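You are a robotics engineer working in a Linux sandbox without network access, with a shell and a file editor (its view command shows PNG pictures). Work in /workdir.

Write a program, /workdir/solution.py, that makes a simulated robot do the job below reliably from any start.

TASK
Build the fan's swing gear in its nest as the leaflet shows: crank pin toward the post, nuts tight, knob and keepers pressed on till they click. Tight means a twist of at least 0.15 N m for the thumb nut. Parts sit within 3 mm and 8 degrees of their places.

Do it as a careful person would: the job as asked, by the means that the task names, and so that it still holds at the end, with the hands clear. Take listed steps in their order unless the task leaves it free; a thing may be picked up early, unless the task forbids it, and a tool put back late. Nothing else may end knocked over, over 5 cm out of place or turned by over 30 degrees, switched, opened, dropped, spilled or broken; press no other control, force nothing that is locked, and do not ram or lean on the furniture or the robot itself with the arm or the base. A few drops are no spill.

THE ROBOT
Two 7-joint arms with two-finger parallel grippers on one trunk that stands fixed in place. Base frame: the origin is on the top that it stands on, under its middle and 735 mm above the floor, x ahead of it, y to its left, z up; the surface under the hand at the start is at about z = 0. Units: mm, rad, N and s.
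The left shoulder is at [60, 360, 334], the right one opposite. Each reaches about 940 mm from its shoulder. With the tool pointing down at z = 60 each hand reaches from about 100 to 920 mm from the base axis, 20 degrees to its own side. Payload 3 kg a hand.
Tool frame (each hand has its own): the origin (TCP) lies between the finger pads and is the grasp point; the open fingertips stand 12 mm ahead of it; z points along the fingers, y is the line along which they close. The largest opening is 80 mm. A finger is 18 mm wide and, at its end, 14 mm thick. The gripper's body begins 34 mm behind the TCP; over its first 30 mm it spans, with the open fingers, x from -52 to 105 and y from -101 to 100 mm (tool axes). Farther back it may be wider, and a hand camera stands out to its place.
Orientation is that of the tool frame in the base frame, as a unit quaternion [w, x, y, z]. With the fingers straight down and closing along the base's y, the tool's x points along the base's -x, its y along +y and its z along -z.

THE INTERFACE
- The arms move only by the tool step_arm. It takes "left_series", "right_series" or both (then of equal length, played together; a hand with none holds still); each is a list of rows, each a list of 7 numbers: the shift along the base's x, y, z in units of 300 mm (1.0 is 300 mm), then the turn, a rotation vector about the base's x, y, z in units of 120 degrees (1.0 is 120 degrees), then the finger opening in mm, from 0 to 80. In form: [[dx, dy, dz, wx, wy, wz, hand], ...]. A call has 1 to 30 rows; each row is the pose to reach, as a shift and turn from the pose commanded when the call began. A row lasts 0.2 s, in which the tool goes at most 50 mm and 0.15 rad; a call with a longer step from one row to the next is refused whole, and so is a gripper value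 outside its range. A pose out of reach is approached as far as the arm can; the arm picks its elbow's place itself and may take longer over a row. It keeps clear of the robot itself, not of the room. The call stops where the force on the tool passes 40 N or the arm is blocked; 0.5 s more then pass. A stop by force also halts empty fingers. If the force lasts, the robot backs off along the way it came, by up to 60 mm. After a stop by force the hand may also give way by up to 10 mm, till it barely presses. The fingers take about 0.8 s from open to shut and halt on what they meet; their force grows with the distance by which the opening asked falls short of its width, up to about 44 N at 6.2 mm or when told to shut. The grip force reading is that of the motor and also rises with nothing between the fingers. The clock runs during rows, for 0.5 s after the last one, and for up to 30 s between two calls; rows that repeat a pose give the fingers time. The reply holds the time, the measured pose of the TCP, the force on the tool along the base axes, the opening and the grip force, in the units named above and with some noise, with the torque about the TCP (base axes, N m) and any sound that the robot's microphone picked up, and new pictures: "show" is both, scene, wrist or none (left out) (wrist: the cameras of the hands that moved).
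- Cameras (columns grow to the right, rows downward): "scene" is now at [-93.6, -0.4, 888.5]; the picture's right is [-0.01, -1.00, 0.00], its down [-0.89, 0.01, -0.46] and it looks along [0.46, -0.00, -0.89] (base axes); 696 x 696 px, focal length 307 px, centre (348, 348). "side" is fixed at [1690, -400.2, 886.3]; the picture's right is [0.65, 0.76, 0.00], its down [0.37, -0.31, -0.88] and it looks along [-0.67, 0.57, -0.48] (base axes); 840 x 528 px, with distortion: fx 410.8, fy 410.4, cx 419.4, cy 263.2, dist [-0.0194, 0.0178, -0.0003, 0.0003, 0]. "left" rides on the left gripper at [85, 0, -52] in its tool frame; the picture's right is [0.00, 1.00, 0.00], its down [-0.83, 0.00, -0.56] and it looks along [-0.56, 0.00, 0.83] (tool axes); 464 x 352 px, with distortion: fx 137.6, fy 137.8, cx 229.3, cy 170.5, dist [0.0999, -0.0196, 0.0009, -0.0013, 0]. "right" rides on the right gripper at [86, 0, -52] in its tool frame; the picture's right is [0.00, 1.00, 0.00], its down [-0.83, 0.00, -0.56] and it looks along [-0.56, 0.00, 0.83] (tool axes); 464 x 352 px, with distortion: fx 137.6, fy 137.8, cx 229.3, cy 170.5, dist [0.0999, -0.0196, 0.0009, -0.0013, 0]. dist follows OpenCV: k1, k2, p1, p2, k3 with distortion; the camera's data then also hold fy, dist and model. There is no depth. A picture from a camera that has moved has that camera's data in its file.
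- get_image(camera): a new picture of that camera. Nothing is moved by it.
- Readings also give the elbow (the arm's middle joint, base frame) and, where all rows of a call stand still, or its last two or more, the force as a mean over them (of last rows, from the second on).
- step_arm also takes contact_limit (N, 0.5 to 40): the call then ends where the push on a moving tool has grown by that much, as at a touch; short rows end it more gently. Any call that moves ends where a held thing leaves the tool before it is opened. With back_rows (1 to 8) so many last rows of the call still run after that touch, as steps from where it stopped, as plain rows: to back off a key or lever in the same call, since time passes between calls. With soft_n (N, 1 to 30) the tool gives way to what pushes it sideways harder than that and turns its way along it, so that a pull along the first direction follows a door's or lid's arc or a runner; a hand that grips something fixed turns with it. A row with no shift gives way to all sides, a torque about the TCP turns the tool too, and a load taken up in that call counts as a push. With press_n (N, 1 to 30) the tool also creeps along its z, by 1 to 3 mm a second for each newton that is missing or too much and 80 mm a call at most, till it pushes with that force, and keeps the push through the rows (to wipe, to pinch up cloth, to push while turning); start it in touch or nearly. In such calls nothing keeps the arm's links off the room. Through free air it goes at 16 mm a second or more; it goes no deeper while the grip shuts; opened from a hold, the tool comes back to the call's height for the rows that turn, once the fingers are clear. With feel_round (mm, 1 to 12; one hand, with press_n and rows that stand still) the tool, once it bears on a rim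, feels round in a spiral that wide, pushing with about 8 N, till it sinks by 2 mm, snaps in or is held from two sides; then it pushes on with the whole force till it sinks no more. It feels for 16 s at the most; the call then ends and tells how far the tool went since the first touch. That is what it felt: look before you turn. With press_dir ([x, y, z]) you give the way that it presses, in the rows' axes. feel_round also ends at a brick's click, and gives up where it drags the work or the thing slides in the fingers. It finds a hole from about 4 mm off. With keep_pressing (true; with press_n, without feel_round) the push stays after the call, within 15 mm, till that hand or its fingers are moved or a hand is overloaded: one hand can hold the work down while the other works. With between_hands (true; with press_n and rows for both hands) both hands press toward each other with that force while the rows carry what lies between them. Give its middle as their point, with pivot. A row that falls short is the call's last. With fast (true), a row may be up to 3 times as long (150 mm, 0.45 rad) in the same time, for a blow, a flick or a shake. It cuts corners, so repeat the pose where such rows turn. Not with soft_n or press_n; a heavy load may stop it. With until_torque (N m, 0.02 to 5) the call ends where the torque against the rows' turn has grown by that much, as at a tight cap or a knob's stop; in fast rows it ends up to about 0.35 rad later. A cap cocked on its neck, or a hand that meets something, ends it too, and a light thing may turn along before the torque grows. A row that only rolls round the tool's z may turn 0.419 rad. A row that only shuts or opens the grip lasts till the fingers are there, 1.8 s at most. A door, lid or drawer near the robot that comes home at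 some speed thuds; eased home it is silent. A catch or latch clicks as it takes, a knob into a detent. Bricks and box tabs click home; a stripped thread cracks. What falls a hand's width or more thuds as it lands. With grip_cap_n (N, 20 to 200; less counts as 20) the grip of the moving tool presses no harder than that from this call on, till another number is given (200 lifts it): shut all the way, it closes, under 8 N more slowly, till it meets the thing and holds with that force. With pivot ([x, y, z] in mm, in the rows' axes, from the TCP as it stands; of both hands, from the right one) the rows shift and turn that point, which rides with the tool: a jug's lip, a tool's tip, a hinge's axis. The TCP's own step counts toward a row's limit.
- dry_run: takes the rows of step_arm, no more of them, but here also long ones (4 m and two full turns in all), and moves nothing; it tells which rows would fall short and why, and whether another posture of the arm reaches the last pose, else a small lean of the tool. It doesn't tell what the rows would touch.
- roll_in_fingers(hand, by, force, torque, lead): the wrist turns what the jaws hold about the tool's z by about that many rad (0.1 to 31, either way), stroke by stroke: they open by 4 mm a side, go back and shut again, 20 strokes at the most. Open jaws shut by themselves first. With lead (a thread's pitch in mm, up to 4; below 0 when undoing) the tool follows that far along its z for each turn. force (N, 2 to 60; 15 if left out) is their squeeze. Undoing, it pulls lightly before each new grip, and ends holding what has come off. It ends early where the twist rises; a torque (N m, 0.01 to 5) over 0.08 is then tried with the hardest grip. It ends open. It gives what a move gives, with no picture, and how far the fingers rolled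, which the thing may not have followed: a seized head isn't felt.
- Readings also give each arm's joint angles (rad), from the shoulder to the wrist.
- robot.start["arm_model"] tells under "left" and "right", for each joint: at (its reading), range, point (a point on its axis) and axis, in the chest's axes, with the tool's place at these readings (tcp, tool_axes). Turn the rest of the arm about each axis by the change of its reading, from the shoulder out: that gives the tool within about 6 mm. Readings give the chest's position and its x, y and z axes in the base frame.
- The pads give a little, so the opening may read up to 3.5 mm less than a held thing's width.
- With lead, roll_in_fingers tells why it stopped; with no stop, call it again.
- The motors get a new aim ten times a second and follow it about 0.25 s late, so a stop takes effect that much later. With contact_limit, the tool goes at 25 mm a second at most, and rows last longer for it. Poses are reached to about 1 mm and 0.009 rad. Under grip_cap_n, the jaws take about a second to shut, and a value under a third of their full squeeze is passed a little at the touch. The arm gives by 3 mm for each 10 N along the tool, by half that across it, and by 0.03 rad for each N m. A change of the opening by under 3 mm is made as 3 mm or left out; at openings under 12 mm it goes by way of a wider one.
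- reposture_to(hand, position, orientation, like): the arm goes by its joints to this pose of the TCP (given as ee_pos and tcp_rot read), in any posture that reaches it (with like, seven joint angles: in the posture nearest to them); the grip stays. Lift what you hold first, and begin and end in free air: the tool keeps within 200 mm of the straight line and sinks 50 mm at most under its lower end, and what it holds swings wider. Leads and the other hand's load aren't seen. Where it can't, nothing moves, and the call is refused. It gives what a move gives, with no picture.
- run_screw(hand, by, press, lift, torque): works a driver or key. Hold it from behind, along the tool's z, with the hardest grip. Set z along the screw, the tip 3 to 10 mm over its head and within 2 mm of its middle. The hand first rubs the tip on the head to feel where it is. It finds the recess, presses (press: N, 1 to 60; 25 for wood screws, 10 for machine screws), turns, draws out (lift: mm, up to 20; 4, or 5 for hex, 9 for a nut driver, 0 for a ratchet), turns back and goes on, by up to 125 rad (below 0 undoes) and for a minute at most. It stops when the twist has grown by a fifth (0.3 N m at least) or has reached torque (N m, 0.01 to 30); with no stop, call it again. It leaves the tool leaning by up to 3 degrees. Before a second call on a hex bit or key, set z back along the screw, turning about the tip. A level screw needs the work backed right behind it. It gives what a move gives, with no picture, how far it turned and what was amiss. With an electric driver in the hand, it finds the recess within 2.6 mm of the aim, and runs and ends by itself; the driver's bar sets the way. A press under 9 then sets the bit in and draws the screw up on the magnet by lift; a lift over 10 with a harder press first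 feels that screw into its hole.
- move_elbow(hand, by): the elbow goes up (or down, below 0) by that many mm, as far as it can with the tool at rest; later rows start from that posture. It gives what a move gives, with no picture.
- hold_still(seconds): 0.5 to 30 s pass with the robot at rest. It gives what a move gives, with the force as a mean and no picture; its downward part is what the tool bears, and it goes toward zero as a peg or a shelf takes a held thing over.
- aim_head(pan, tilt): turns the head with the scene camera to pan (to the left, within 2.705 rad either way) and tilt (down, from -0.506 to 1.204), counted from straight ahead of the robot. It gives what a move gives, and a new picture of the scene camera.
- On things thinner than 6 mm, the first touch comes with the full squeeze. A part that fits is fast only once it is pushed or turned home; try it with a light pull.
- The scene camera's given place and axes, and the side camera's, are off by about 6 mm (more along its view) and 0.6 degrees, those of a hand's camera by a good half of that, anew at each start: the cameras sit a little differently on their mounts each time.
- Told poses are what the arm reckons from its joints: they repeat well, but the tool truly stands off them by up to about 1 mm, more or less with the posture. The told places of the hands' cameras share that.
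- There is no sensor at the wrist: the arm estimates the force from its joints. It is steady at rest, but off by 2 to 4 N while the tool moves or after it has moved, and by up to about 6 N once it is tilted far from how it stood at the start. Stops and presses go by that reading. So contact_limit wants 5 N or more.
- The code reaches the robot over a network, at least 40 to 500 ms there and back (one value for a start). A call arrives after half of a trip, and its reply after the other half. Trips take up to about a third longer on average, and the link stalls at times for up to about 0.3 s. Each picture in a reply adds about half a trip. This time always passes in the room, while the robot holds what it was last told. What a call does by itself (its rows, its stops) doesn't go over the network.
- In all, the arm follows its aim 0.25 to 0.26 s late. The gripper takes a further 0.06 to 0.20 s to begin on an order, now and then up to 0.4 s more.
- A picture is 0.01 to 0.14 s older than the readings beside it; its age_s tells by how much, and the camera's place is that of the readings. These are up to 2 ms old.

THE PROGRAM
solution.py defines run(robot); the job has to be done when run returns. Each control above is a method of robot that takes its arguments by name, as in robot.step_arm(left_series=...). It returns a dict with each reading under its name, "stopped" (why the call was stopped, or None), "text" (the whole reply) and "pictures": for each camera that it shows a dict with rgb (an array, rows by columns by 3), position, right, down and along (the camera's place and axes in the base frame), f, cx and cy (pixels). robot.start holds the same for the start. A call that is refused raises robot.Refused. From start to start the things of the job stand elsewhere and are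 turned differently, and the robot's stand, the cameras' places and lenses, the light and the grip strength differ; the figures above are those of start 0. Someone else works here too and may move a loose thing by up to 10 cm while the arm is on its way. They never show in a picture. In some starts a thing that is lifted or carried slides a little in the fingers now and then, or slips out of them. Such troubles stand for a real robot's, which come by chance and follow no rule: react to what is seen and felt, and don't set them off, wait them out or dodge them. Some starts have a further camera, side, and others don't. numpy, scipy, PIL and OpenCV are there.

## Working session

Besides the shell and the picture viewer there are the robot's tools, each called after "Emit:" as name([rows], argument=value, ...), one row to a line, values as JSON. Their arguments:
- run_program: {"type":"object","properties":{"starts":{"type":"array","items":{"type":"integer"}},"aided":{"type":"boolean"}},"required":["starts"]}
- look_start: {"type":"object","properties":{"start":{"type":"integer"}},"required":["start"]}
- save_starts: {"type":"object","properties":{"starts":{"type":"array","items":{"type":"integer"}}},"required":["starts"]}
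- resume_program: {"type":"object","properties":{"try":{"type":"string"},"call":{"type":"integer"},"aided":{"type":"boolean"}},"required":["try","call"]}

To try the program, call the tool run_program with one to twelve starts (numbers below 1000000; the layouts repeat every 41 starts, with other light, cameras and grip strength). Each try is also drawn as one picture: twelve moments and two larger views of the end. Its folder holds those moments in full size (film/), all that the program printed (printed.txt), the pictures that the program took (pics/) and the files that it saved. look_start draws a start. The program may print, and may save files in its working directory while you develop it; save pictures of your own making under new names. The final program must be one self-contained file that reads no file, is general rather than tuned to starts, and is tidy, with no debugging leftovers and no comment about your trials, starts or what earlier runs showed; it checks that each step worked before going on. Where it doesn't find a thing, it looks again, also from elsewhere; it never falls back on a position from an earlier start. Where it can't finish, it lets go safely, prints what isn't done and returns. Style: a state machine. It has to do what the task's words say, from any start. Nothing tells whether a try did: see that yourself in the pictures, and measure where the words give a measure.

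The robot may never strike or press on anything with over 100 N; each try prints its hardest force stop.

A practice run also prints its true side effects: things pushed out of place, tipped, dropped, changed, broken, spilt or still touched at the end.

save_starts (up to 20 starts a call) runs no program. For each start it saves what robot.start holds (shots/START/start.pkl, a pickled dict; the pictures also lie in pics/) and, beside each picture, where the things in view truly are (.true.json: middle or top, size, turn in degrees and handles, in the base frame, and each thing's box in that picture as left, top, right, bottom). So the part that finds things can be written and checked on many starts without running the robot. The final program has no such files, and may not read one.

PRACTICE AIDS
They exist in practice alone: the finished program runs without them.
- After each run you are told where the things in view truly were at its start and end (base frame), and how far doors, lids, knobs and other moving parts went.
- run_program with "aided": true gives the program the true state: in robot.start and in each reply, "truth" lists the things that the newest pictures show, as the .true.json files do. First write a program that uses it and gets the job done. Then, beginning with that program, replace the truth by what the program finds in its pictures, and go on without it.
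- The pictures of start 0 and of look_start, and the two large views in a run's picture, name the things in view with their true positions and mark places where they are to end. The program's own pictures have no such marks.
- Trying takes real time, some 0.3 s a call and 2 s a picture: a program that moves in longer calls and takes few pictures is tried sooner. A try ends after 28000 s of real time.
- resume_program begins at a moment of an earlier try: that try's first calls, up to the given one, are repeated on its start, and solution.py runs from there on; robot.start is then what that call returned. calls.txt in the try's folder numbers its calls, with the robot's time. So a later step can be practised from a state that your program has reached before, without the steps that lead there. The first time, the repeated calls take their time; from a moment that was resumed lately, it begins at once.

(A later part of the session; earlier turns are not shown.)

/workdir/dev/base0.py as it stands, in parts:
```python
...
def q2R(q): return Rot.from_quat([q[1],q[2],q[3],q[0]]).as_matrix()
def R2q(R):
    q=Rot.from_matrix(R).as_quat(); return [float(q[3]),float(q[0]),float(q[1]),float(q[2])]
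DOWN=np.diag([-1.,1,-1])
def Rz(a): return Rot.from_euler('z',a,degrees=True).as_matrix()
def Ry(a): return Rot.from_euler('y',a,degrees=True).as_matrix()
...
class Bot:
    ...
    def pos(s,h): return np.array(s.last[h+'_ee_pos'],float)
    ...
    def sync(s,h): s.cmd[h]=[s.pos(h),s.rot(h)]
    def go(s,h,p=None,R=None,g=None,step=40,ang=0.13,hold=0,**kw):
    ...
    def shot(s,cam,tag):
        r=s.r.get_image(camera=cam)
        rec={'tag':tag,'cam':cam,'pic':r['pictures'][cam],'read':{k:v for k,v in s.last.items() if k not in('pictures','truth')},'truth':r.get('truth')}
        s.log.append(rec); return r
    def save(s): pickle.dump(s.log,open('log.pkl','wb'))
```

Emit:
run_program(starts=[0], aided=true)

```text
start 0: the program ran to its end; ended at 84 s after 65 calls; force stops 0; side effects: none; picture: runs/003_start0/film.png
truly, at the start (base frame, mm): worm shaft middle [294.0, 220.0, 26.0], turned -90.0 degrees; clutch spindle middle [270.0, 300.0, 44.0], turned -90.0 degrees; idler gear middle [428.0, 297.0, 23.0], turned 142.0 degrees; crank gear middle [338.0, 314.0, 44.0], turned -12.0 degrees; worm gear middle [417.0, 244.0, 20.0], turned 165.0 degrees; gear case lid middle [430.0, -175.0, 23.0], turned -90.0 degrees; swing link middle [335.0, -150.0, 23.0], turned -90.0 degrees; thumb nut middle [259.0, -103.0, 19.0], turned -156.0 degrees; thumb nut middle [140.0, -249.0, 7.0], turned 85.0 degrees; pull knob middle [204.0, -385.0, 9.0], turned 158.0 degrees; link keeper middle [477.0, -273.0, 18.0], turned -108.0 degrees; link keeper middle [331.0, -378.0, 6.0], turned -165.0 degrees; swing gear leaflet middle [632.0, 50.0, 133.0], turned -90.0 degrees; gear case middle [360.0, 32.0, 45.0], turned -90.0 degrees; swing gear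 board middle [360.0, 50.0, 14.0], turned -90.0 degrees
truly, at the end (base frame, mm): worm shaft middle [294.0, 220.0, 26.0], turned -90.0 degrees; clutch spindle middle [270.0, 300.0, 44.0], turned -90.0 degrees; idler gear middle [428.0, 297.0, 23.0], turned 142.0 degrees; crank gear middle [338.0, 314.0, 44.0], turned -12.0 degrees; worm gear middle [417.0, 244.0, 20.0], turned 165.0 degrees; clutch spring middle [202.0, -199.0, 17.0], turned 65.0 degrees; gear case lid middle [425.0, -162.0, 23.0], turned -97.0 degrees; swing link middle [335.0, -150.0, 23.0], turned -90.0 degrees; thumb nut middle [259.0, -103.0, 19.0], turned -156.0 degrees; thumb nut middle [140.0, -249.0, 7.0], turned 85.0 degrees; pull knob middle [204.0, -385.0, 9.0], turned 158.0 degrees; link keeper middle [477.0, -273.0, 18.0], turned -108.0 degrees; link keeper middle [331.0, -378.0, 6.0], turned -165.0 degrees; gear case middle [360.0, 32.0, 45.0], turned -90.0 degrees; swing gear board middle [360.0, 50.0, 14.0], turned -90.0 degrees; swing gear leaflet middle [632.0, 50.0, 133.0], turned -90.0 degrees
short pins [290. 335.  95.] [293.7 206.2  94.6]
short pins [270. 315.  95.] [293.8 206.1  94.6]
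short crank [358. 314.  95.] [381.9 205.2  95.5]
short crank [338. 294.  95.] [361.3 185.5  95.1]
short gears [442. 270.  95.] [465.7 161.2  94.6]
short gears [422. 250.  95.] [445.7 141.   94.7]
short gears [442. 270.  95.] [466.1 161.5  94.9]
short gears [442. 270.  55.] [465.9 162.1  55.1]
short knob [ 229. -385.   45.] [ 224.2 -221.    45.2]
short knob [ 216.5        -363.34936491   45.        ] [ 211.4 -199.8   45. ]
short keeper [ 356. -378.   40.] [ 351.2 -214.    40.1]
short keeper [ 343.5        -356.34936491   40.        ] [ 338.3 -192.4   40.4]
```

```bash
cd /workdir; python3 -c "
import pickle,cv2,numpy as np,sys
L=pickle.load(open('runs/003_start0/log.pkl','rb'))
for i,l in enumerate(L): h=l['cam'];print(i,l['tag'],l['read'][h+'_ee_pos'],l['read'][h+'_joint angles'],l['read']['stopped'])
ims=[l['pic']['rgb'][::-1,::-1,::-1] for l in L]
def z(i,s=2):
    a=ims[i][100:,50:414]; a=cv2.resize(a,None,fx=s,fy=s,interpolation=cv2.INTER_CUBIC); return np.clip(a*1.3,0,255).astype(np.uint8)
cv2.imwrite('/tmp/m.png',np.vstack([np.hstack([z(i) for i in r]) for r in((1,7),(2,3),(5,6))]))
print(L[9]['read']['text']);print(L[10]['read']['text'])
"
```

```text
0 over [420.0, 299.7, 200.0] [0.112, -0.328, 0.061, 2.808, 0.033, 0.661, 0.143] None
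1 case [380.1, 50.1, 105.1] [0.374, 0.171, 0.37, 2.578, -0.155, 0.408, 0.881] None
2 case [371.1, 28.7, 104.9] [0.298, 0.204, 0.482, 2.545, -0.23, 0.428, 0.195] None
3 case [350.1, 19.9, 105.0] [0.204, 0.202, 0.613, 2.567, -0.295, 0.424, -0.49] None
4 case [328.7, 29.3, 105.1] [0.058, 0.173, 0.773, 2.635, -0.314, 0.4, -1.244] None
5 case [371.6, 70.8, 104.9] [0.41, 0.124, 0.318, 2.646, -0.094, 0.379, 1.595] None
6 case [350.4, 80.1, 105.3] [1.883, 0.154, -1.042, 2.705, 0.374, 0.38, 2.068] None
7 case [420.3, 50.4, 105.1] [1.422, 0.286, -0.661, 2.47, 0.391, 0.475, 0.428] None
8 shaft [314.3, 220.5, 95.3] [1.234, -0.192, -0.929, 3.032, -0.6, 0.271, 0.897] None
9 shaft [293.7, 199.8, 94.8] [1.508, -0.272, -1.183, 3.023, -0.864, 0.335, -0.398] None
10 pins [293.7, 206.2, 94.6] [1.463, -0.276, -1.162, 3.033, -0.873, 0.333, -0.335] None
11 pins [293.8, 206.1, 94.6] [1.466, -0.276, -1.164, 3.032, -0.873, 0.335, -0.346] None
12 crank [381.9, 205.2, 95.5] [1.648, 0.023, -1.18, 2.855, 0.086, 0.281, 0.45] None
13 crank [361.3, 185.5, 95.1] [1.578, -0.017, -1.068, 2.883, -0.054, 0.269, -0.941] None
14 gears [465.7, 161.2, 94.6] [1.534, 0.4, -0.976, 2.512, 0.726, 0.513, 0.003] None
15 gears [445.7, 141.0, 94.7] [1.278, 0.253, -0.693, 2.567, 0.408, 0.414, -1.279] None
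16 gears [466.1, 161.5, 94.9] [1.52, 0.391, -0.963, 2.515, 0.712, 0.504, 0.016] None
17 gears [465.9, 162.1, 55.1] [1.389, 0.503, -0.798, 2.473, 0.894, 0.463, -0.115] None
18 over [399.5, -249.7, 200.1] [0.237, -0.354, 0.086, 2.833, 0.047, 0.665, 0.283] None
19 lid [454.6, -175.3, 55.2] [0.305, 0.297, 0.108, 2.59, -0.127, 0.26, 0.532] None
20 lid [442.3, -152.9, 55.0] [0.122, 0.312, 0.304, 2.585, -0.351, 0.269, -0.298] None
21 link [360.2, -149.8, 50.8] [0.476, 0.206, 0.096, 2.801, -0.154, 0.134, 0.721] None
22 link [347.9, -128.6, 50.3] [0.295, 0.225, 0.284, 2.777, -0.41, 0.164, -0.07] None
23 nut [284.2, -103.2, 45.4] [0.74, 0.192, 0.068, 2.873, -0.168, 0.077, 0.976] None
24 nut [271.0, -81.2, 45.2] [0.56, 0.216, 0.244, 2.826, -0.471, 0.12, 0.216] None
25 spring [234.5, -189.6, 45.5] [0.7, 0.131, -0.262, 3.026, -1.218, -0.037, 1.655] None
26 spring [222.8, -167.9, 45.3] [0.553, 0.129, -0.01, 3.012, -1.171, 0.002, 0.665] None
27 knob [224.2, -221.0, 45.2] [0.52, 0.14, -0.229, 3.005, -1.677, -0.035, 1.176] None
28 knob [211.4, -199.8, 45.0] [0.611, 0.14, -0.201, 3.002, -1.635, -0.031, 0.209] None
29 keeper [351.2, -214.0, 40.1] [0.162, 0.208, 0.154, 2.883, -0.564, 0.065, 0.087] None
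30 keeper [338.3, -192.4, 40.4] [0.0, 0.23, 0.332, 2.854, -0.836, 0.105, -0.684] None
time_s: 31.2
left_ee_pos: [293.7, 199.8, 94.8]
left_tcp_rot: [0.0, 0.707, 0.707, 0.0]
left_ft_force: [3.3, -1.1, 0.2]
left_moment: [0.18, 0.55, 0.17]
left_grip_width: 79.9
left_finger_force: 0.1
left_joint angles: [1.508, -0.272, -1.183, 3.023, -0.864, 0.335, -0.398]
left_elbow: [133.0, 420.0, 647.0]
right_ee_pos: [400.2, -450.0, 249.9]
right_tcp_rot: [0.0, 0.0, 1.0, 0.002]
right_ft_force: [0.3, 0.4, -1.0]
right_moment: [-0.06, -0.06, -0.17]
right_grip_width: 79.9
right_finger_force: 0.0
right_joint angles: [-0.031, -0.508, -0.243, 2.793, -0.152, 0.85, -0.143]
right_elbow: [-24.0, -377.0, 649.1]
left joints allow a turn about the tool's z of: [0.0, -2.443]
chest position: [-0.1, -0.2, 334.1]
chest axes: [[1.0, 0.0, 0.0], [0.0, 1.0, 0.0], [0.0, 0.0, 1.0]]
head pan, tilt: [-0.007, 1.091]
time_s: 32.0
left_ee_pos: [293.7, 206.2, 94.6]
left_tcp_rot: [0.0, 0.679, 0.734, 0.001]
left_ft_force: [1.4, -0.3, 1.2]
left_moment: [0.35, 0.17, 0.13]
left_grip_width: 79.9
left_finger_force: 0.0
left_joint angles: [1.463, -0.276, -1.162, 3.033, -0.873, 0.333, -0.335]
left_elbow: [128.9, 421.9, 647.1]
left hand out of reach, approached as far as the arm can: row 1 (row 1: the arm would meet the robot's body; short by 4.0 mm and 0.052 rad)
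right_ee_pos: [400.2, -450.1, 249.9]
right_tcp_rot: [0.0, 0.0, 1.0, 0.002]
right_ft_force: [0.3, 0.4, -1.0]
right_moment: [-0.06, -0.04, -0.18]
right_grip_width: 79.9
right_finger_force: 0.1
right_joint angles: [-0.031, -0.508, -0.243, 2.793, -0.152, 0.85, -0.143]
right_elbow: [-24.0, -377.0, 649.1]
left joints allow a turn about the tool's z of: [0.0, -2.443]
chest position: [-0.1, -0.2, 334.1]
chest axes: [[1.0, 0.0, 0.0], [0.0, 1.0, 0.0], [0.0, 0.0, 1.0]]
head pan, tilt: [-0.007, 1.091]
```

View /tmp/m.png

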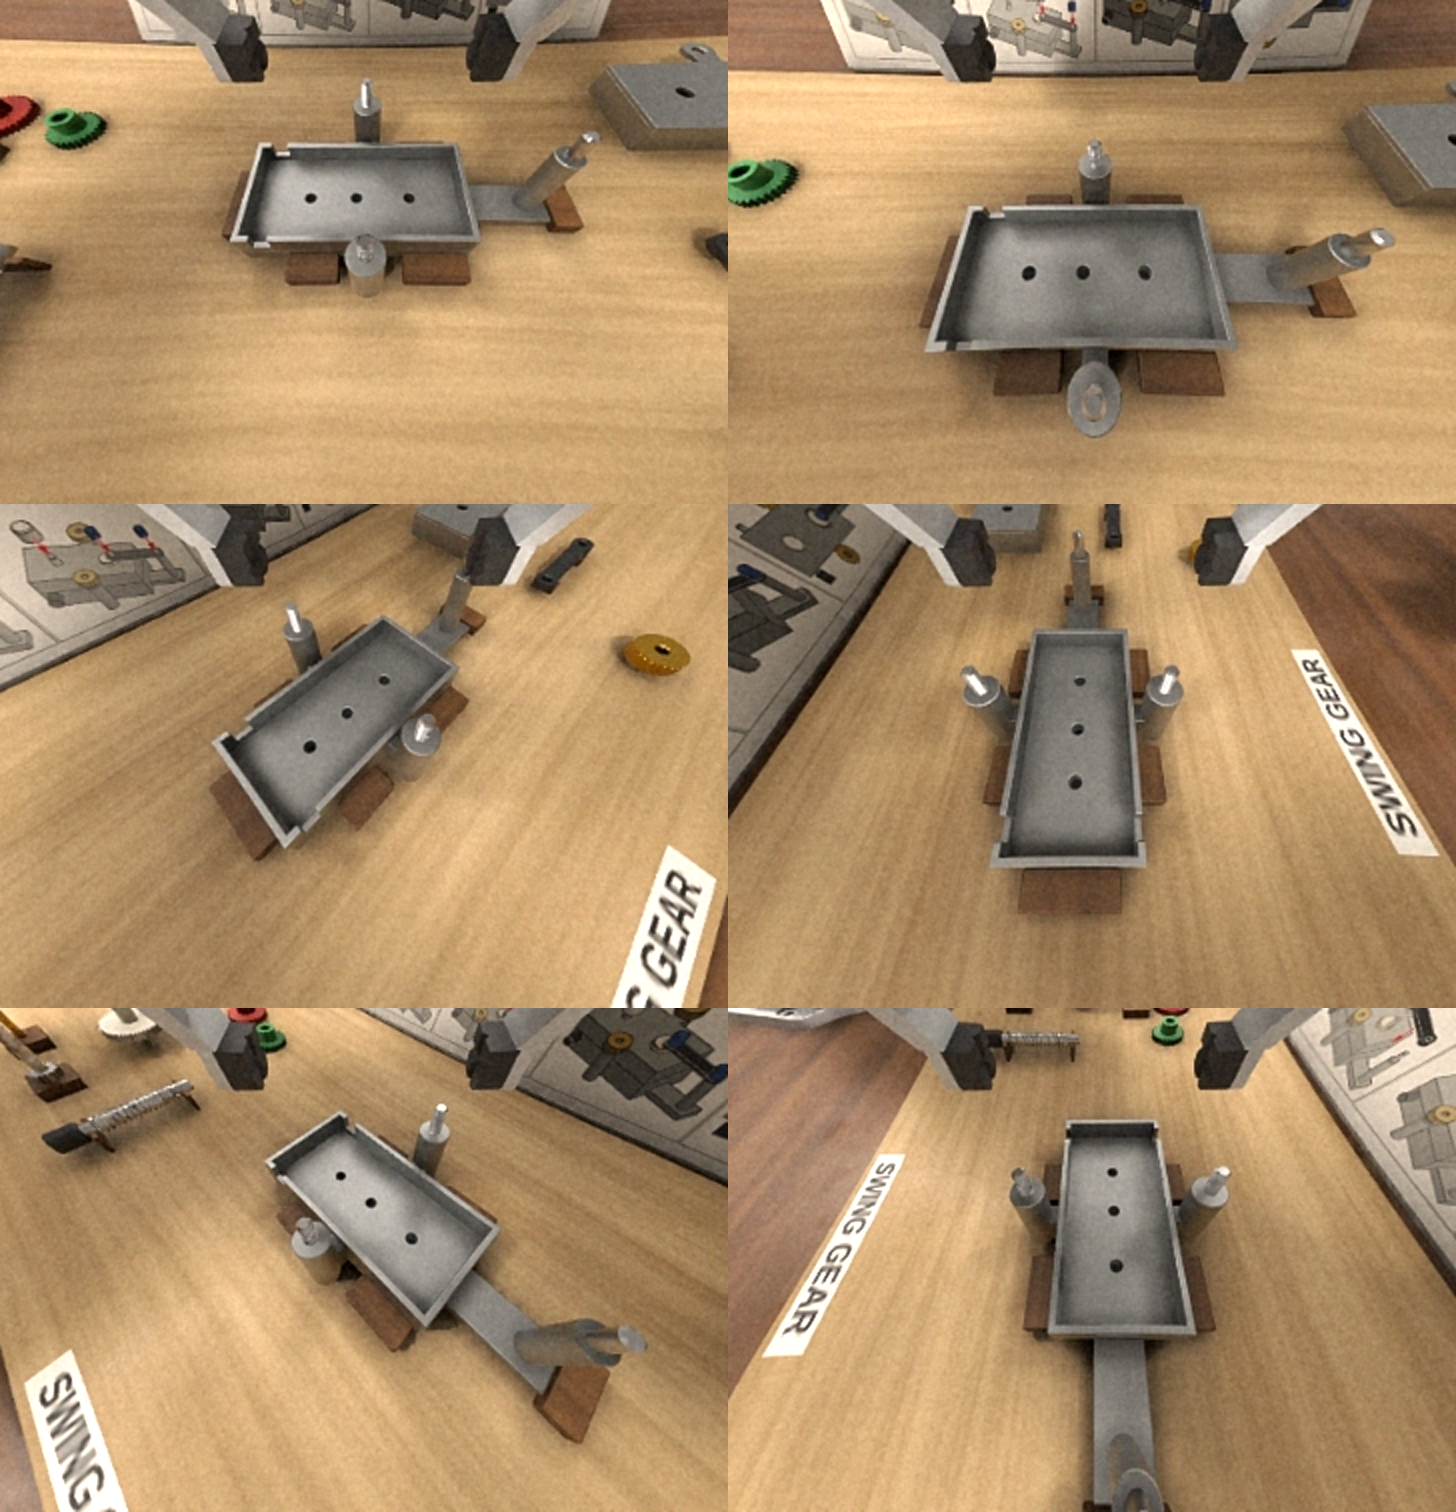

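```bash
cd /workdir; python3 -c "
import pickle,cv2,numpy as np,sys
L=pickle.load(open('runs/003_start0/log.pkl','rb'))
ims=[l['pic']['rgb'][::-1,::-1,::-1] for l in L]
def z(i,s=2):
    a=ims[i][100:,50:414]; a=cv2.resize(a,None,fx=s,fy=s,interpolation=cv2.INTER_CUBIC); return np.clip(a*1.3,0,255).astype(np.uint8)
cv2.imwrite('/tmp/m.png',np.vstack([np.hstack([z(i) for i in r]) for r in((8,9),(19,21),(23,26))]))
"
```

```text
(no output)
```

View /tmp/m.png

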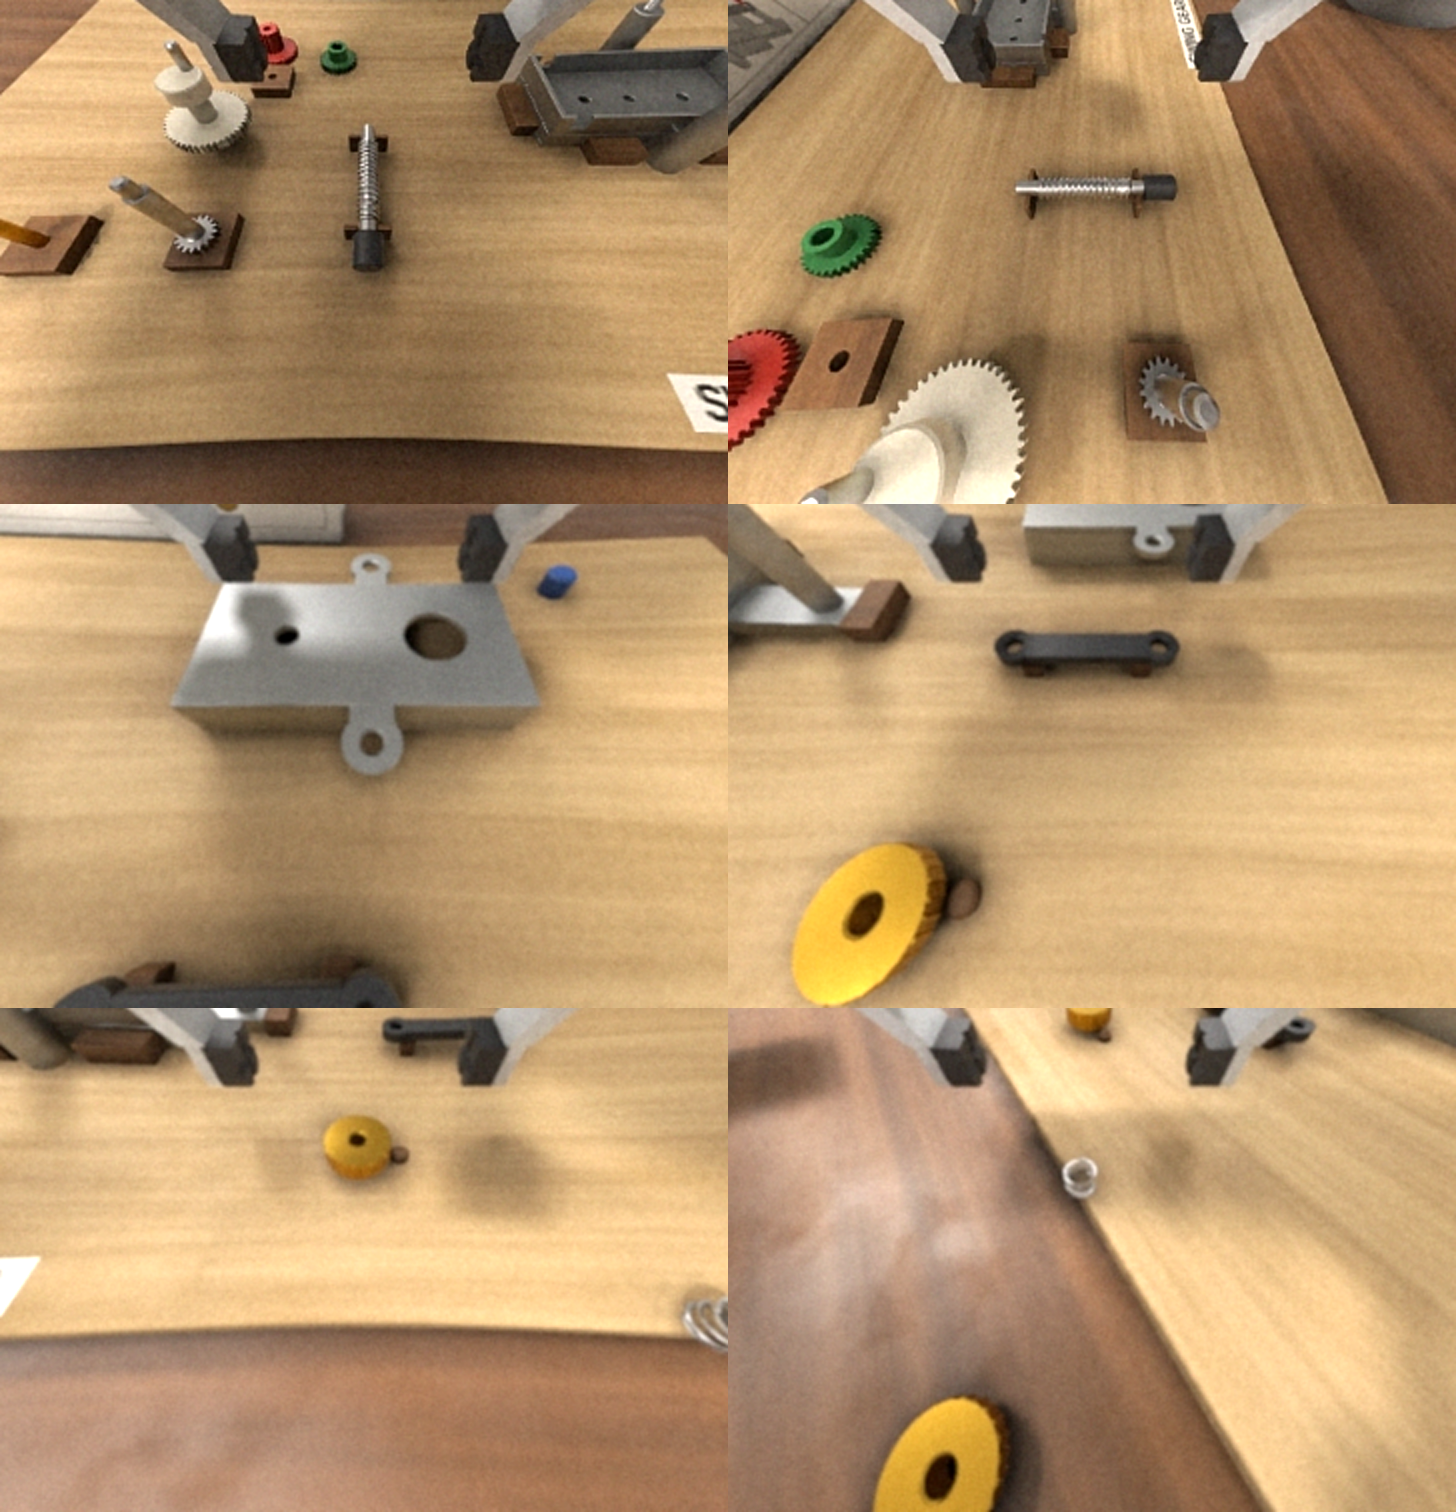

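View /workdir/runs/003_start0/film.png

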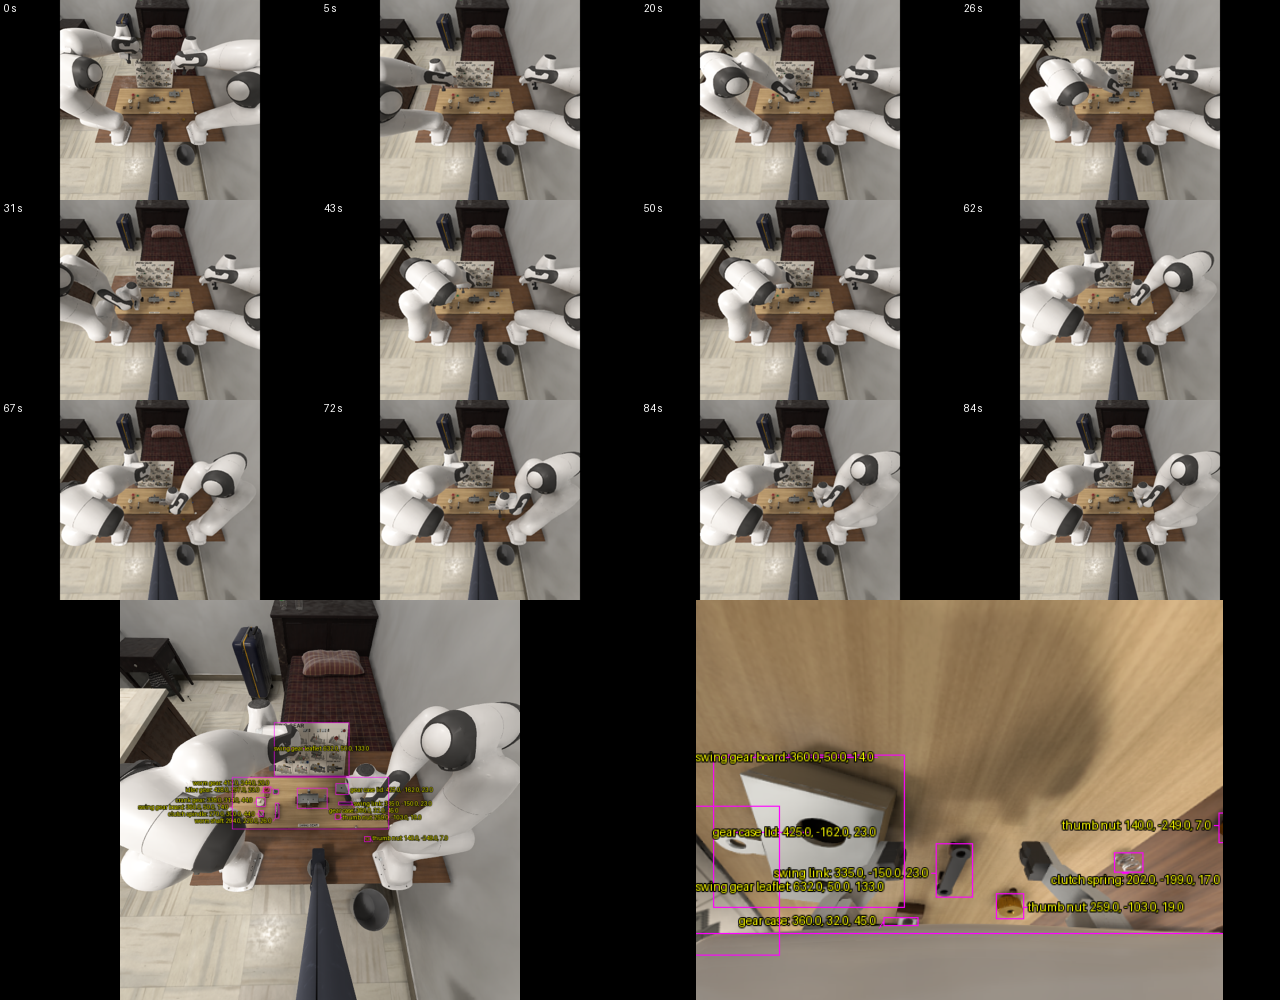

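```bash
cd /workdir; cat > dev/kin0.py <<'E'
import numpy as np
QLO=np.array([-2.862,-1.728,-2.862,0.105,-2.862,-0.576,-3.648])
QHI=np.array([2.862,1.728,2.862,3.037,2.862,3.124,2.077])
MIR={'right':np.array([1.,1,1]),'left':np.array([1.,-1,1])}
SH=np.array([60.,-360,334])
def _rz(a):
    c,s=np.cos(a),np.sin(a); M=np.zeros(np.shape(a)+(3,3)); M[...,0,0]=c;M[...,0,1]=-s;M[...,1,0]=s;M[...,1,1]=c;M[...,2,2]=1; return M
def _ry(a):
    c,s=np.cos(a),np.sin(a); M=np.zeros(np.shape(a)+(3,3)); M[...,0,0]=c;M[...,0,2]=s;M[...,2,0]=-s;M[...,2,2]=c;M[...,1,1]=1; return M
def frames(q):
    q=np.asarray(q,float)
    R1=_rz(q[...,0]); R2=R1@_ry(q[...,1]); R3=R2@_rz(q[...,2]); R4=R3@_ry(q[...,3]); R5=R4@_rz(q[...,4]); R6=R5@_ry(q[...,5]); R7=R6@_rz(q[...,6])
    E=SH+R3@np.array([82.5,0,316]); W=E+R4@np.array([-82.5,0,384]); F=W+R6@np.array([-88.,0,0]); T=F+R6@np.array([0,0,207.])
    return (R1,R2,R3,R4,R5,R6,R7),(E,W,F,T)
def fk(h,q):
    Rs,Ps=frames(q); m=MIR[h]
    return Ps[3]*m, Rs[6]*m[:,None]*m[None,:]
def unit(v): return v/np.linalg.norm(v,axis=-1,keepdims=True)
def ik(h,p,R,q7=None):
    m=MIR[h]; p=np.asarray(p,float)*m; R=R*m[:,None]*m[None,:]
    q7=np.arange(QLO[6],QHI[6],0.02) if q7 is None else np.atleast_1d(q7)
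    R6=R@_rz(-q7); W=p-207*R[:,2]+88*R6[:,:,0]; v=W-SH; d=np.linalg.norm(v,axis=1); v=v/d[:,None]
    l1,l2=np.hypot(82.5,316),np.hypot(82.5,384); a1,a2=np.arctan2(82.5,316),np.arctan2(82.5,384)
    out=[]
    with np.errstate(invalid='ignore'):
        q4=np.pi+a1+a2-np.arccos((l1*l1+l2*l2-d*d)/(2*l1*l2))
        be=np.arccos((l2*l2+d*d-l1*l1)/(2*l2*d))+a2
        vx,vz=(v*R6[:,:,0]).sum(1),v@R[:,2]
        for sg in(1,-1):
            ph=np.arctan2(vx,vz)+sg*np.arccos(np.cos(be)/np.hypot(vx,vz)); q6=-ph
            R5=R6@_ry(-q6); z4=R5[:,:,2]; x4=-unit(v-z4*(v*z4).sum(1)[:,None]); y4=np.cross(z4,x4)
            q5=np.arctan2((R5[:,:,0]*y4).sum(1),(R5[:,:,0]*x4).sum(1))
            R3=np.stack([x4,y4,z4],-1)@_ry(-q4)
            for s2 in(1,-1):
                q2=s2*np.arccos(R3[:,2,2]); q1=np.arctan2(s2*R3[:,1,2],s2*R3[:,0,2]); q3=np.arctan2(s2*R3[:,2,1],-s2*R3[:,2,0])
                out.append(np.stack([q1,q2,q3,q4,q5,(q6+np.pi)%(2*np.pi)-np.pi,q7],1))
    Q=np.vstack(out); Q=Q[np.isfinite(Q).all(1)]
    return Q[((Q>QLO)&(Q<QHI)).all(1)]
E
python3 -c "
import pickle,sys,numpy as np
sys.path.insert(0,'dev')
from kin0 import *
from base0 import *
np.set_printoptions(precision=3,suppress=True)
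L=pickle.load(open('runs/003_start0/log.pkl','rb'))
for l in L[::4]:
    h=l['cam'];q=l['read'][h+'_joint angles'];p,R=fk(h,q)
    Q=ik(h,p,R,q[6])
    print(h,p-l['read'][h+'_ee_pos'],Rot.from_matrix(R.T@q2R(l['read'][h+'_tcp_rot'])).as_rotvec(),np.abs(Q-q).max(1).min() if len(Q) else None)
"
```

```text
left [ 0.258 -0.714  0.288] [-0.001  0.    -0.001] 4.440892098500626e-16
left [-0.215 -0.067 -0.174] [-0.    -0.    -0.001] 8.881784197001252e-16
left [ 0.322  0.332 -0.256] [ 0.    -0.001  0.   ] 5.551115123125783e-16
left [ 0.19   0.261 -0.084] [0.001 0.001 0.001] 1.2434497875801753e-14
left [-0.463  0.533 -0.261] [0.002 0.    0.001] 8.881784197001252e-16
right [ 0.495 -0.433  0.238] [-0.     0.001  0.   ] 1.2212453270876722e-15
right [0.294 0.307 0.462] [0.    0.002 0.002] 8.881784197001252e-16
right [-0.07  -0.049  0.242] [0.    0.    0.001] 7.521760991835436e-15
```

```bash
cd /workdir; cat dev/base0.py dev/kin0.py > solution.py; cat >> solution.py <<'E'
def run(robot):
    np.set_printoptions(precision=2,suppress=True)
    b=Bot(robot)
    def dry(h,p,R):
        p0,R0=b.cmd[h]; w=Rot.from_matrix(R@R0.T).as_rotvec()
        r=robot.dry_run(**{h+'_series':[[float(v) for v in [*((np.array(p)-p0)/300),*(w/np.radians(120)),80]]]})
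        return r
    t=time.time()
    r=dry('left',[270,370,60],DOWN); print({k:v for k,v in r.items() if k!='pictures'})
    for p in ([270,300,60],[220,420,45],[200,380,15]):
        for yaw in (0,90,180):
            print(p,yaw,dry('left',p,Rz(yaw)@DOWN)['text'])
    print('t',time.time()-t)
    def rep(h,p,R,q):
        try:
            t0=b.last['time_s']
            b.last=robot.reposture_to(hand=h,position=[float(v) for v in p],orientation=R2q(R),like=[float(v) for v in q])
            print('rep',p,np.array(q),'->',b.last[h+'_joint angles'],b.pos(h),b.last['stopped'],b.last['time_s']-t0); b.sync(h); return True
        except robot.Refused as e: print('refused',p,np.array(q),e); return False
    # hand portraits
    b.go('left',[400,120,250]); 
    R=Rz(90)@Ry(-56)@DOWN
    b.go('right',[400,-150,330],R,hold=1); b.shot('right','hand')
    b.go('left',[400,120,250],Rz(-90)@DOWN,hold=1); b.shot('right','hand')
    b.go('left',[400,120,250],Rz(-90)@DOWN,g=10,hold=5); b.shot('right','hand'); b.shot('left','closed')
    b.go('left',[400,120,250],DOWN,g=10,hold=1); b.shot('right','hand')
    b.go('left',[400,250,250],DOWN,g=80)
    b.go('right',[450,-300,300],DOWN)
    for p,yaw in (([270,370,150],180),([220,420,150],200),([200,380,150],180),([185,400,150],200),([185,400,60],200)):
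        R=Rz(yaw)@DOWN
        Q=ik('left',p,R); 
        if not len(Q): print('noik',p); continue
        q=Q[np.argmin(Q[:,3]*3+0.3*np.abs(Q[:,2])+0.3*np.abs(Q[:,0]))]
        if rep('left',p,R,q):
            print(b.last['text'].split('left_elbow')[1][:300])
            b.shot('scene','flip')
            print(dry('left',[p[0],p[1],10],R)['text'])
    print('t',time.time()-t)
    b.save()
E
```

```text
(no output)
```

Emit:
run_program(starts=[0])

```text
start 0: the program ran to its end; ended at 29 s after 33 calls; force stops 0; side effects: none; picture: runs/004_start0/film.png
truly, at the start (base frame, mm): worm shaft middle [294.0, 220.0, 26.0], turned -90.0 degrees; clutch spindle middle [270.0, 300.0, 44.0], turned -90.0 degrees; idler gear middle [428.0, 297.0, 23.0], turned 142.0 degrees; crank gear middle [338.0, 314.0, 44.0], turned -12.0 degrees; worm gear middle [417.0, 244.0, 20.0], turned 165.0 degrees; gear case lid middle [430.0, -175.0, 23.0], turned -90.0 degrees; swing link middle [335.0, -150.0, 23.0], turned -90.0 degrees; thumb nut middle [259.0, -103.0, 19.0], turned -156.0 degrees; thumb nut middle [140.0, -249.0, 7.0], turned 85.0 degrees; pull knob middle [204.0, -385.0, 9.0], turned 158.0 degrees; link keeper middle [477.0, -273.0, 18.0], turned -108.0 degrees; link keeper middle [331.0, -378.0, 6.0], turned -165.0 degrees; swing gear leaflet middle [632.0, 50.0, 133.0], turned -90.0 degrees; gear case middle [360.0, 32.0, 45.0], turned -90.0 degrees; swing gear board middle [360.0, 50.0, 14.0], turned -90.0 degrees
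truly, at the end (base frame, mm): worm shaft middle [294.0, 220.0, 26.0], turned -90.0 degrees; clutch spindle middle [270.0, 300.0, 44.0], turned -90.0 degrees; idler gear middle [428.0, 297.0, 23.0], turned 142.0 degrees; crank gear middle [338.0, 314.0, 44.0], turned -12.0 degrees; worm gear middle [417.0, 244.0, 20.0], turned 165.0 degrees; gear case lid middle [430.0, -175.0, 23.0], turned -90.0 degrees; swing link middle [335.0, -150.0, 23.0], turned -90.0 degrees; thumb nut middle [259.0, -103.0, 19.0], turned -156.0 degrees; thumb nut middle [140.0, -249.0, 7.0], turned 85.0 degrees; pull knob middle [204.0, -385.0, 9.0], turned 158.0 degrees; link keeper middle [477.0, -273.0, 18.0], turned -108.0 degrees; link keeper middle [331.0, -378.0, 6.0], turned -165.0 degrees; swing gear board middle [360.0, 50.0, 14.0], turned -90.0 degrees; gear case middle [360.0, 32.0, 45.0], turned -90.0 degrees; swing gear leaflet middle [632.0, 50.0, 133.0], turned -90.0 degrees
meet the robot's body; short by 147.0 mm and 0.855 rad; no clear posture reaches the last pose from here; it does with the tool turned by [0.0, 0.262, 0.0] rad about the base axes)
t 3.826158046722412
STOP stopped in row 15 (right hand): the arm was blocked (forearm on something outside); the commanded pose is now the measured one
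rep [270, 370, 150] [ 0.9  -0.19 -0.83  2.78  2.85 -0.51  0.33] -> [0.883, -0.194, -0.82, 2.786, 2.848, -0.503, 0.332] [270.  369.9 150.1] None 4.5
: [103.0, 403.0, 655.0]
right_ee_pos: [450.2, -300.3, 300.0]
right_tcp_rot: [0.001, -0.002, 1.0, 0.002]
right_ft_force: [-0.8, 0.8, 0.9]
right_moment: [-0.17, -0.09, 0.09]
right_grip_width: 79.9
right_finger_force: 0.0
right_joint angles: [-0.04, -0.438, 0.185, 2.601, 0.098, 0.972, 0.068]
right_elbo
left hand would fall short: row 1 (row 1: joint 1 at its end (1 is at the shoulder); short by 35.0 mm and 0.0 rad; another posture of the arm reaches the last pose)
rep [220, 420, 150] [ 0.29 -0.28 -0.52  2.91  2.86 -0.49  0.39] -> [0.295, -0.281, -0.529, 2.908, 2.852, -0.492, 0.387] [219.5 420.4 149.8] None 1.8000000000000007
: [54.0, 405.0, 656.9]
right_ee_pos: [450.2, -300.1, 300.0]
right_tcp_rot: [0.001, -0.003, 1.0, 0.002]
right_ft_force: [-1.0, 0.9, 0.8]
right_moment: [-0.18, -0.16, 0.06]
right_grip_width: 79.9
right_finger_force: 0.1
right_joint angles: [-0.04, -0.438, 0.185, 2.601, 0.098, 0.972, 0.068]
right_elbow
left hand would fall short: row 1 (row 1: the arm would meet the robot's body; short by 101.0 mm and 0.0 rad; another posture of the arm reaches the last pose)
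rep [200, 380, 150] [ 0.41 -0.36 -0.39  3.    2.85 -0.5   0.29] -> [0.424, -0.368, -0.405, 3.002, 2.84, -0.497, 0.311] [199.8 380.2 149.7] None 1.0999999999999979
: [34.0, 407.1, 656.0]
right_ee_pos: [450.2, -300.2, 300.0]
right_tcp_rot: [0.001, -0.002, 1.0, 0.002]
right_ft_force: [-1.0, 0.7, 0.7]
right_moment: [-0.16, -0.15, 0.06]
right_grip_width: 79.9
right_finger_force: 0.0
right_joint angles: [-0.04, -0.438, 0.185, 2.601, 0.098, 0.974, 0.068]
right_elbow
left hand would fall short: row 1 (row 1: the arm would meet the robot's body; short by 109.0 mm and 0.0 rad; no clear posture reaches the last pose from here; it does with the tool turned by [0.0, 0.262, 0.0] rad about the base axes)
refused [185, 400, 150] [ 0.23 -0.4  -0.37  3.03  2.85 -0.5   0.49] it found no way there; nothing moved
refused [185, 400, 60] [-0.17  0.07 -0.32  3.   -2.85 -0.08 -0.43] it found no way there; nothing moved
t 34.85601544380188
```

```bash
cd /workdir; head -c 4000 runs/004_start0/printed.txt; python3 -c "
import pickle,cv2,numpy as np,sys
L=pickle.load(open('runs/004_start0/log.pkl','rb'))
def z(i,s=1.5):
    a=L[i]['pic']['rgb'][:,:,::-1]
    a=a[::-1,::-1] if L[i]['cam']!='scene' else a[150:502,50:514]
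    a=cv2.resize(a,None,fx=s,fy=s,interpolation=cv2.INTER_CUBIC); return a
cv2.imwrite('/tmp/m.png',np.vstack([np.hstack([z(i) for i in r]) for r in((0,2),(3,4),(5,7))]))
"
```

```text
{'stopped': None, 'text': 'left hand would fall short: row 1 (row 1: joint 4 at its end (1 is at the shoulder); short by 57.0 mm and 0.0 rad; no clear posture reaches the last pose from here; it does with the tool turned by [-0.262, 0.0, 0.0] rad about the base axes)', 'left hand would fall short': 'row 1 (row 1: joint 4 at its end (1 is at the shoulder); short by 57.0 mm and 0.0 rad; no clear posture reaches the last pose from here; it does with the tool turned by [-0.262, 0.0, 0.0] rad about the base axes)'}
[270, 300, 60] 0 left hand would fall short: row 1 (row 1: joint 4 at its end (1 is at the shoulder); short by 41.0 mm and 0.0 rad; another posture of the arm reaches the last pose)
[270, 300, 60] 90 left hand would fall short: row 1 (row 1: joint 4 at its end (1 is at the shoulder); short by 39.0 mm and 0.14 rad; another posture of the arm reaches the last pose)
[270, 300, 60] 180 left hand would fall short: row 1 (row 1: joint 4, 7 at its end (1 is at the shoulder); short by 58.0 mm and 0.419 rad; another posture of the arm reaches the last pose)
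[220, 420, 45] 0 left hand would fall short: row 1 (row 1: joint 4 at its end (1 is at the shoulder); short by 127.0 mm and 0.0 rad; no clear posture reaches the last pose from here; it does with the tool turned by [-0.524, 0.0, 0.0] rad about the base axes)
[220, 420, 45] 90 left hand would fall short: row 1 (row 1: joint 4 at its end (1 is at the shoulder); short by 127.0 mm and 0.384 rad; no clear posture reaches the last pose from here; it does with the tool turned by [-0.367, 0.367, 0.0] rad about the base axes)
[220, 420, 45] 180 left hand would fall short: row 1 (row 1: the arm would meet the robot's body; short by 127.0 mm and 0.785 rad; another posture of the arm reaches the last pose)
[200, 380, 15] 0 left hand would fall short: row 1 (row 1: joint 4 at its end (1 is at the shoulder); short by 146.0 mm and 0.0 rad; no clear posture reaches the last pose from here)
[200, 380, 15] 90 left hand would fall short: row 1 (row 1: the arm would meet the robot's body; short by 149.0 mm and 0.454 rad; no clear posture reaches the last pose from here)
[200, 380, 15] 180 left hand would fall short: row 1 (row 1: the arm would meet the robot's body; short by 147.0 mm and 0.855 rad; no clear posture reaches the last pose from here; it does with the tool turned by [0.0, 0.262, 0.0] rad about the base axes)
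t 3.826158046722412
STOP stopped in row 15 (right hand): the arm was blocked (forearm on something outside); the commanded pose is now the measured one
rep [270, 370, 150] [ 0.9  -0.19 -0.83  2.78  2.85 -0.51  0.33] -> [0.883, -0.194, -0.82, 2.786, 2.848, -0.503, 0.332] [270.  369.9 150.1] None 4.5
: [103.0, 403.0, 655.0]
right_ee_pos: [450.2, -300.3, 300.0]
right_tcp_rot: [0.001, -0.002, 1.0, 0.002]
right_ft_force: [-0.8, 0.8, 0.9]
right_moment: [-0.17, -0.09, 0.09]
right_grip_width: 79.9
right_finger_force: 0.0
right_joint angles: [-0.04, -0.438, 0.185, 2.601, 0.098, 0.972, 0.068]
right_elbo
left hand would fall short: row 1 (row 1: joint 1 at its end (1 is at the shoulder); short by 35.0 mm and 0.0 rad; another posture of the arm reaches the last pose)
rep [220, 420, 150] [ 0.29 -0.28 -0.52  2.91  2.86 -0.49  0.39] -> [0.295, -0.281, -0.529, 2.908, 2.852, -0.492, 0.387] [219.5 420.4 149.8] None 1.8000000000000007
: [54.0, 405.0, 656.9]
right_ee_pos: [450.2, -300.1, 300.0]
right_tcp_rot: [0.001, -0.003, 1.0, 0.002]
right_ft_force: [-1.0, 0.9, 0.8]
right_moment: [-0.18, -0.16, 0.06]
right_grip_width: 79.9
right_finger_force: 0.1
right_joint angles: [-0.04, -0.438, 0.185, 2.601, 0.098, 0.972, 0.068]
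right_elbow
left hand would fall short: row 1 (row 1: the arm would meet the robot's body; short by 101.0 mm and 0.0 rad; another posture of the arm reaches the last pose)
rep [200, 380, 150] [ 0.41 -0.36 -0.39  3.    2.85 -0.5   0.29] -> [0.424, -0.368, -0.405, 3.002, 2.84, -0.497, 0.311] [199.8 380.2 149.7] None 1.0999999999999979
: [34.0, 407.1, 656.0]
right_ee_pos: [450.2, -300.2,
```

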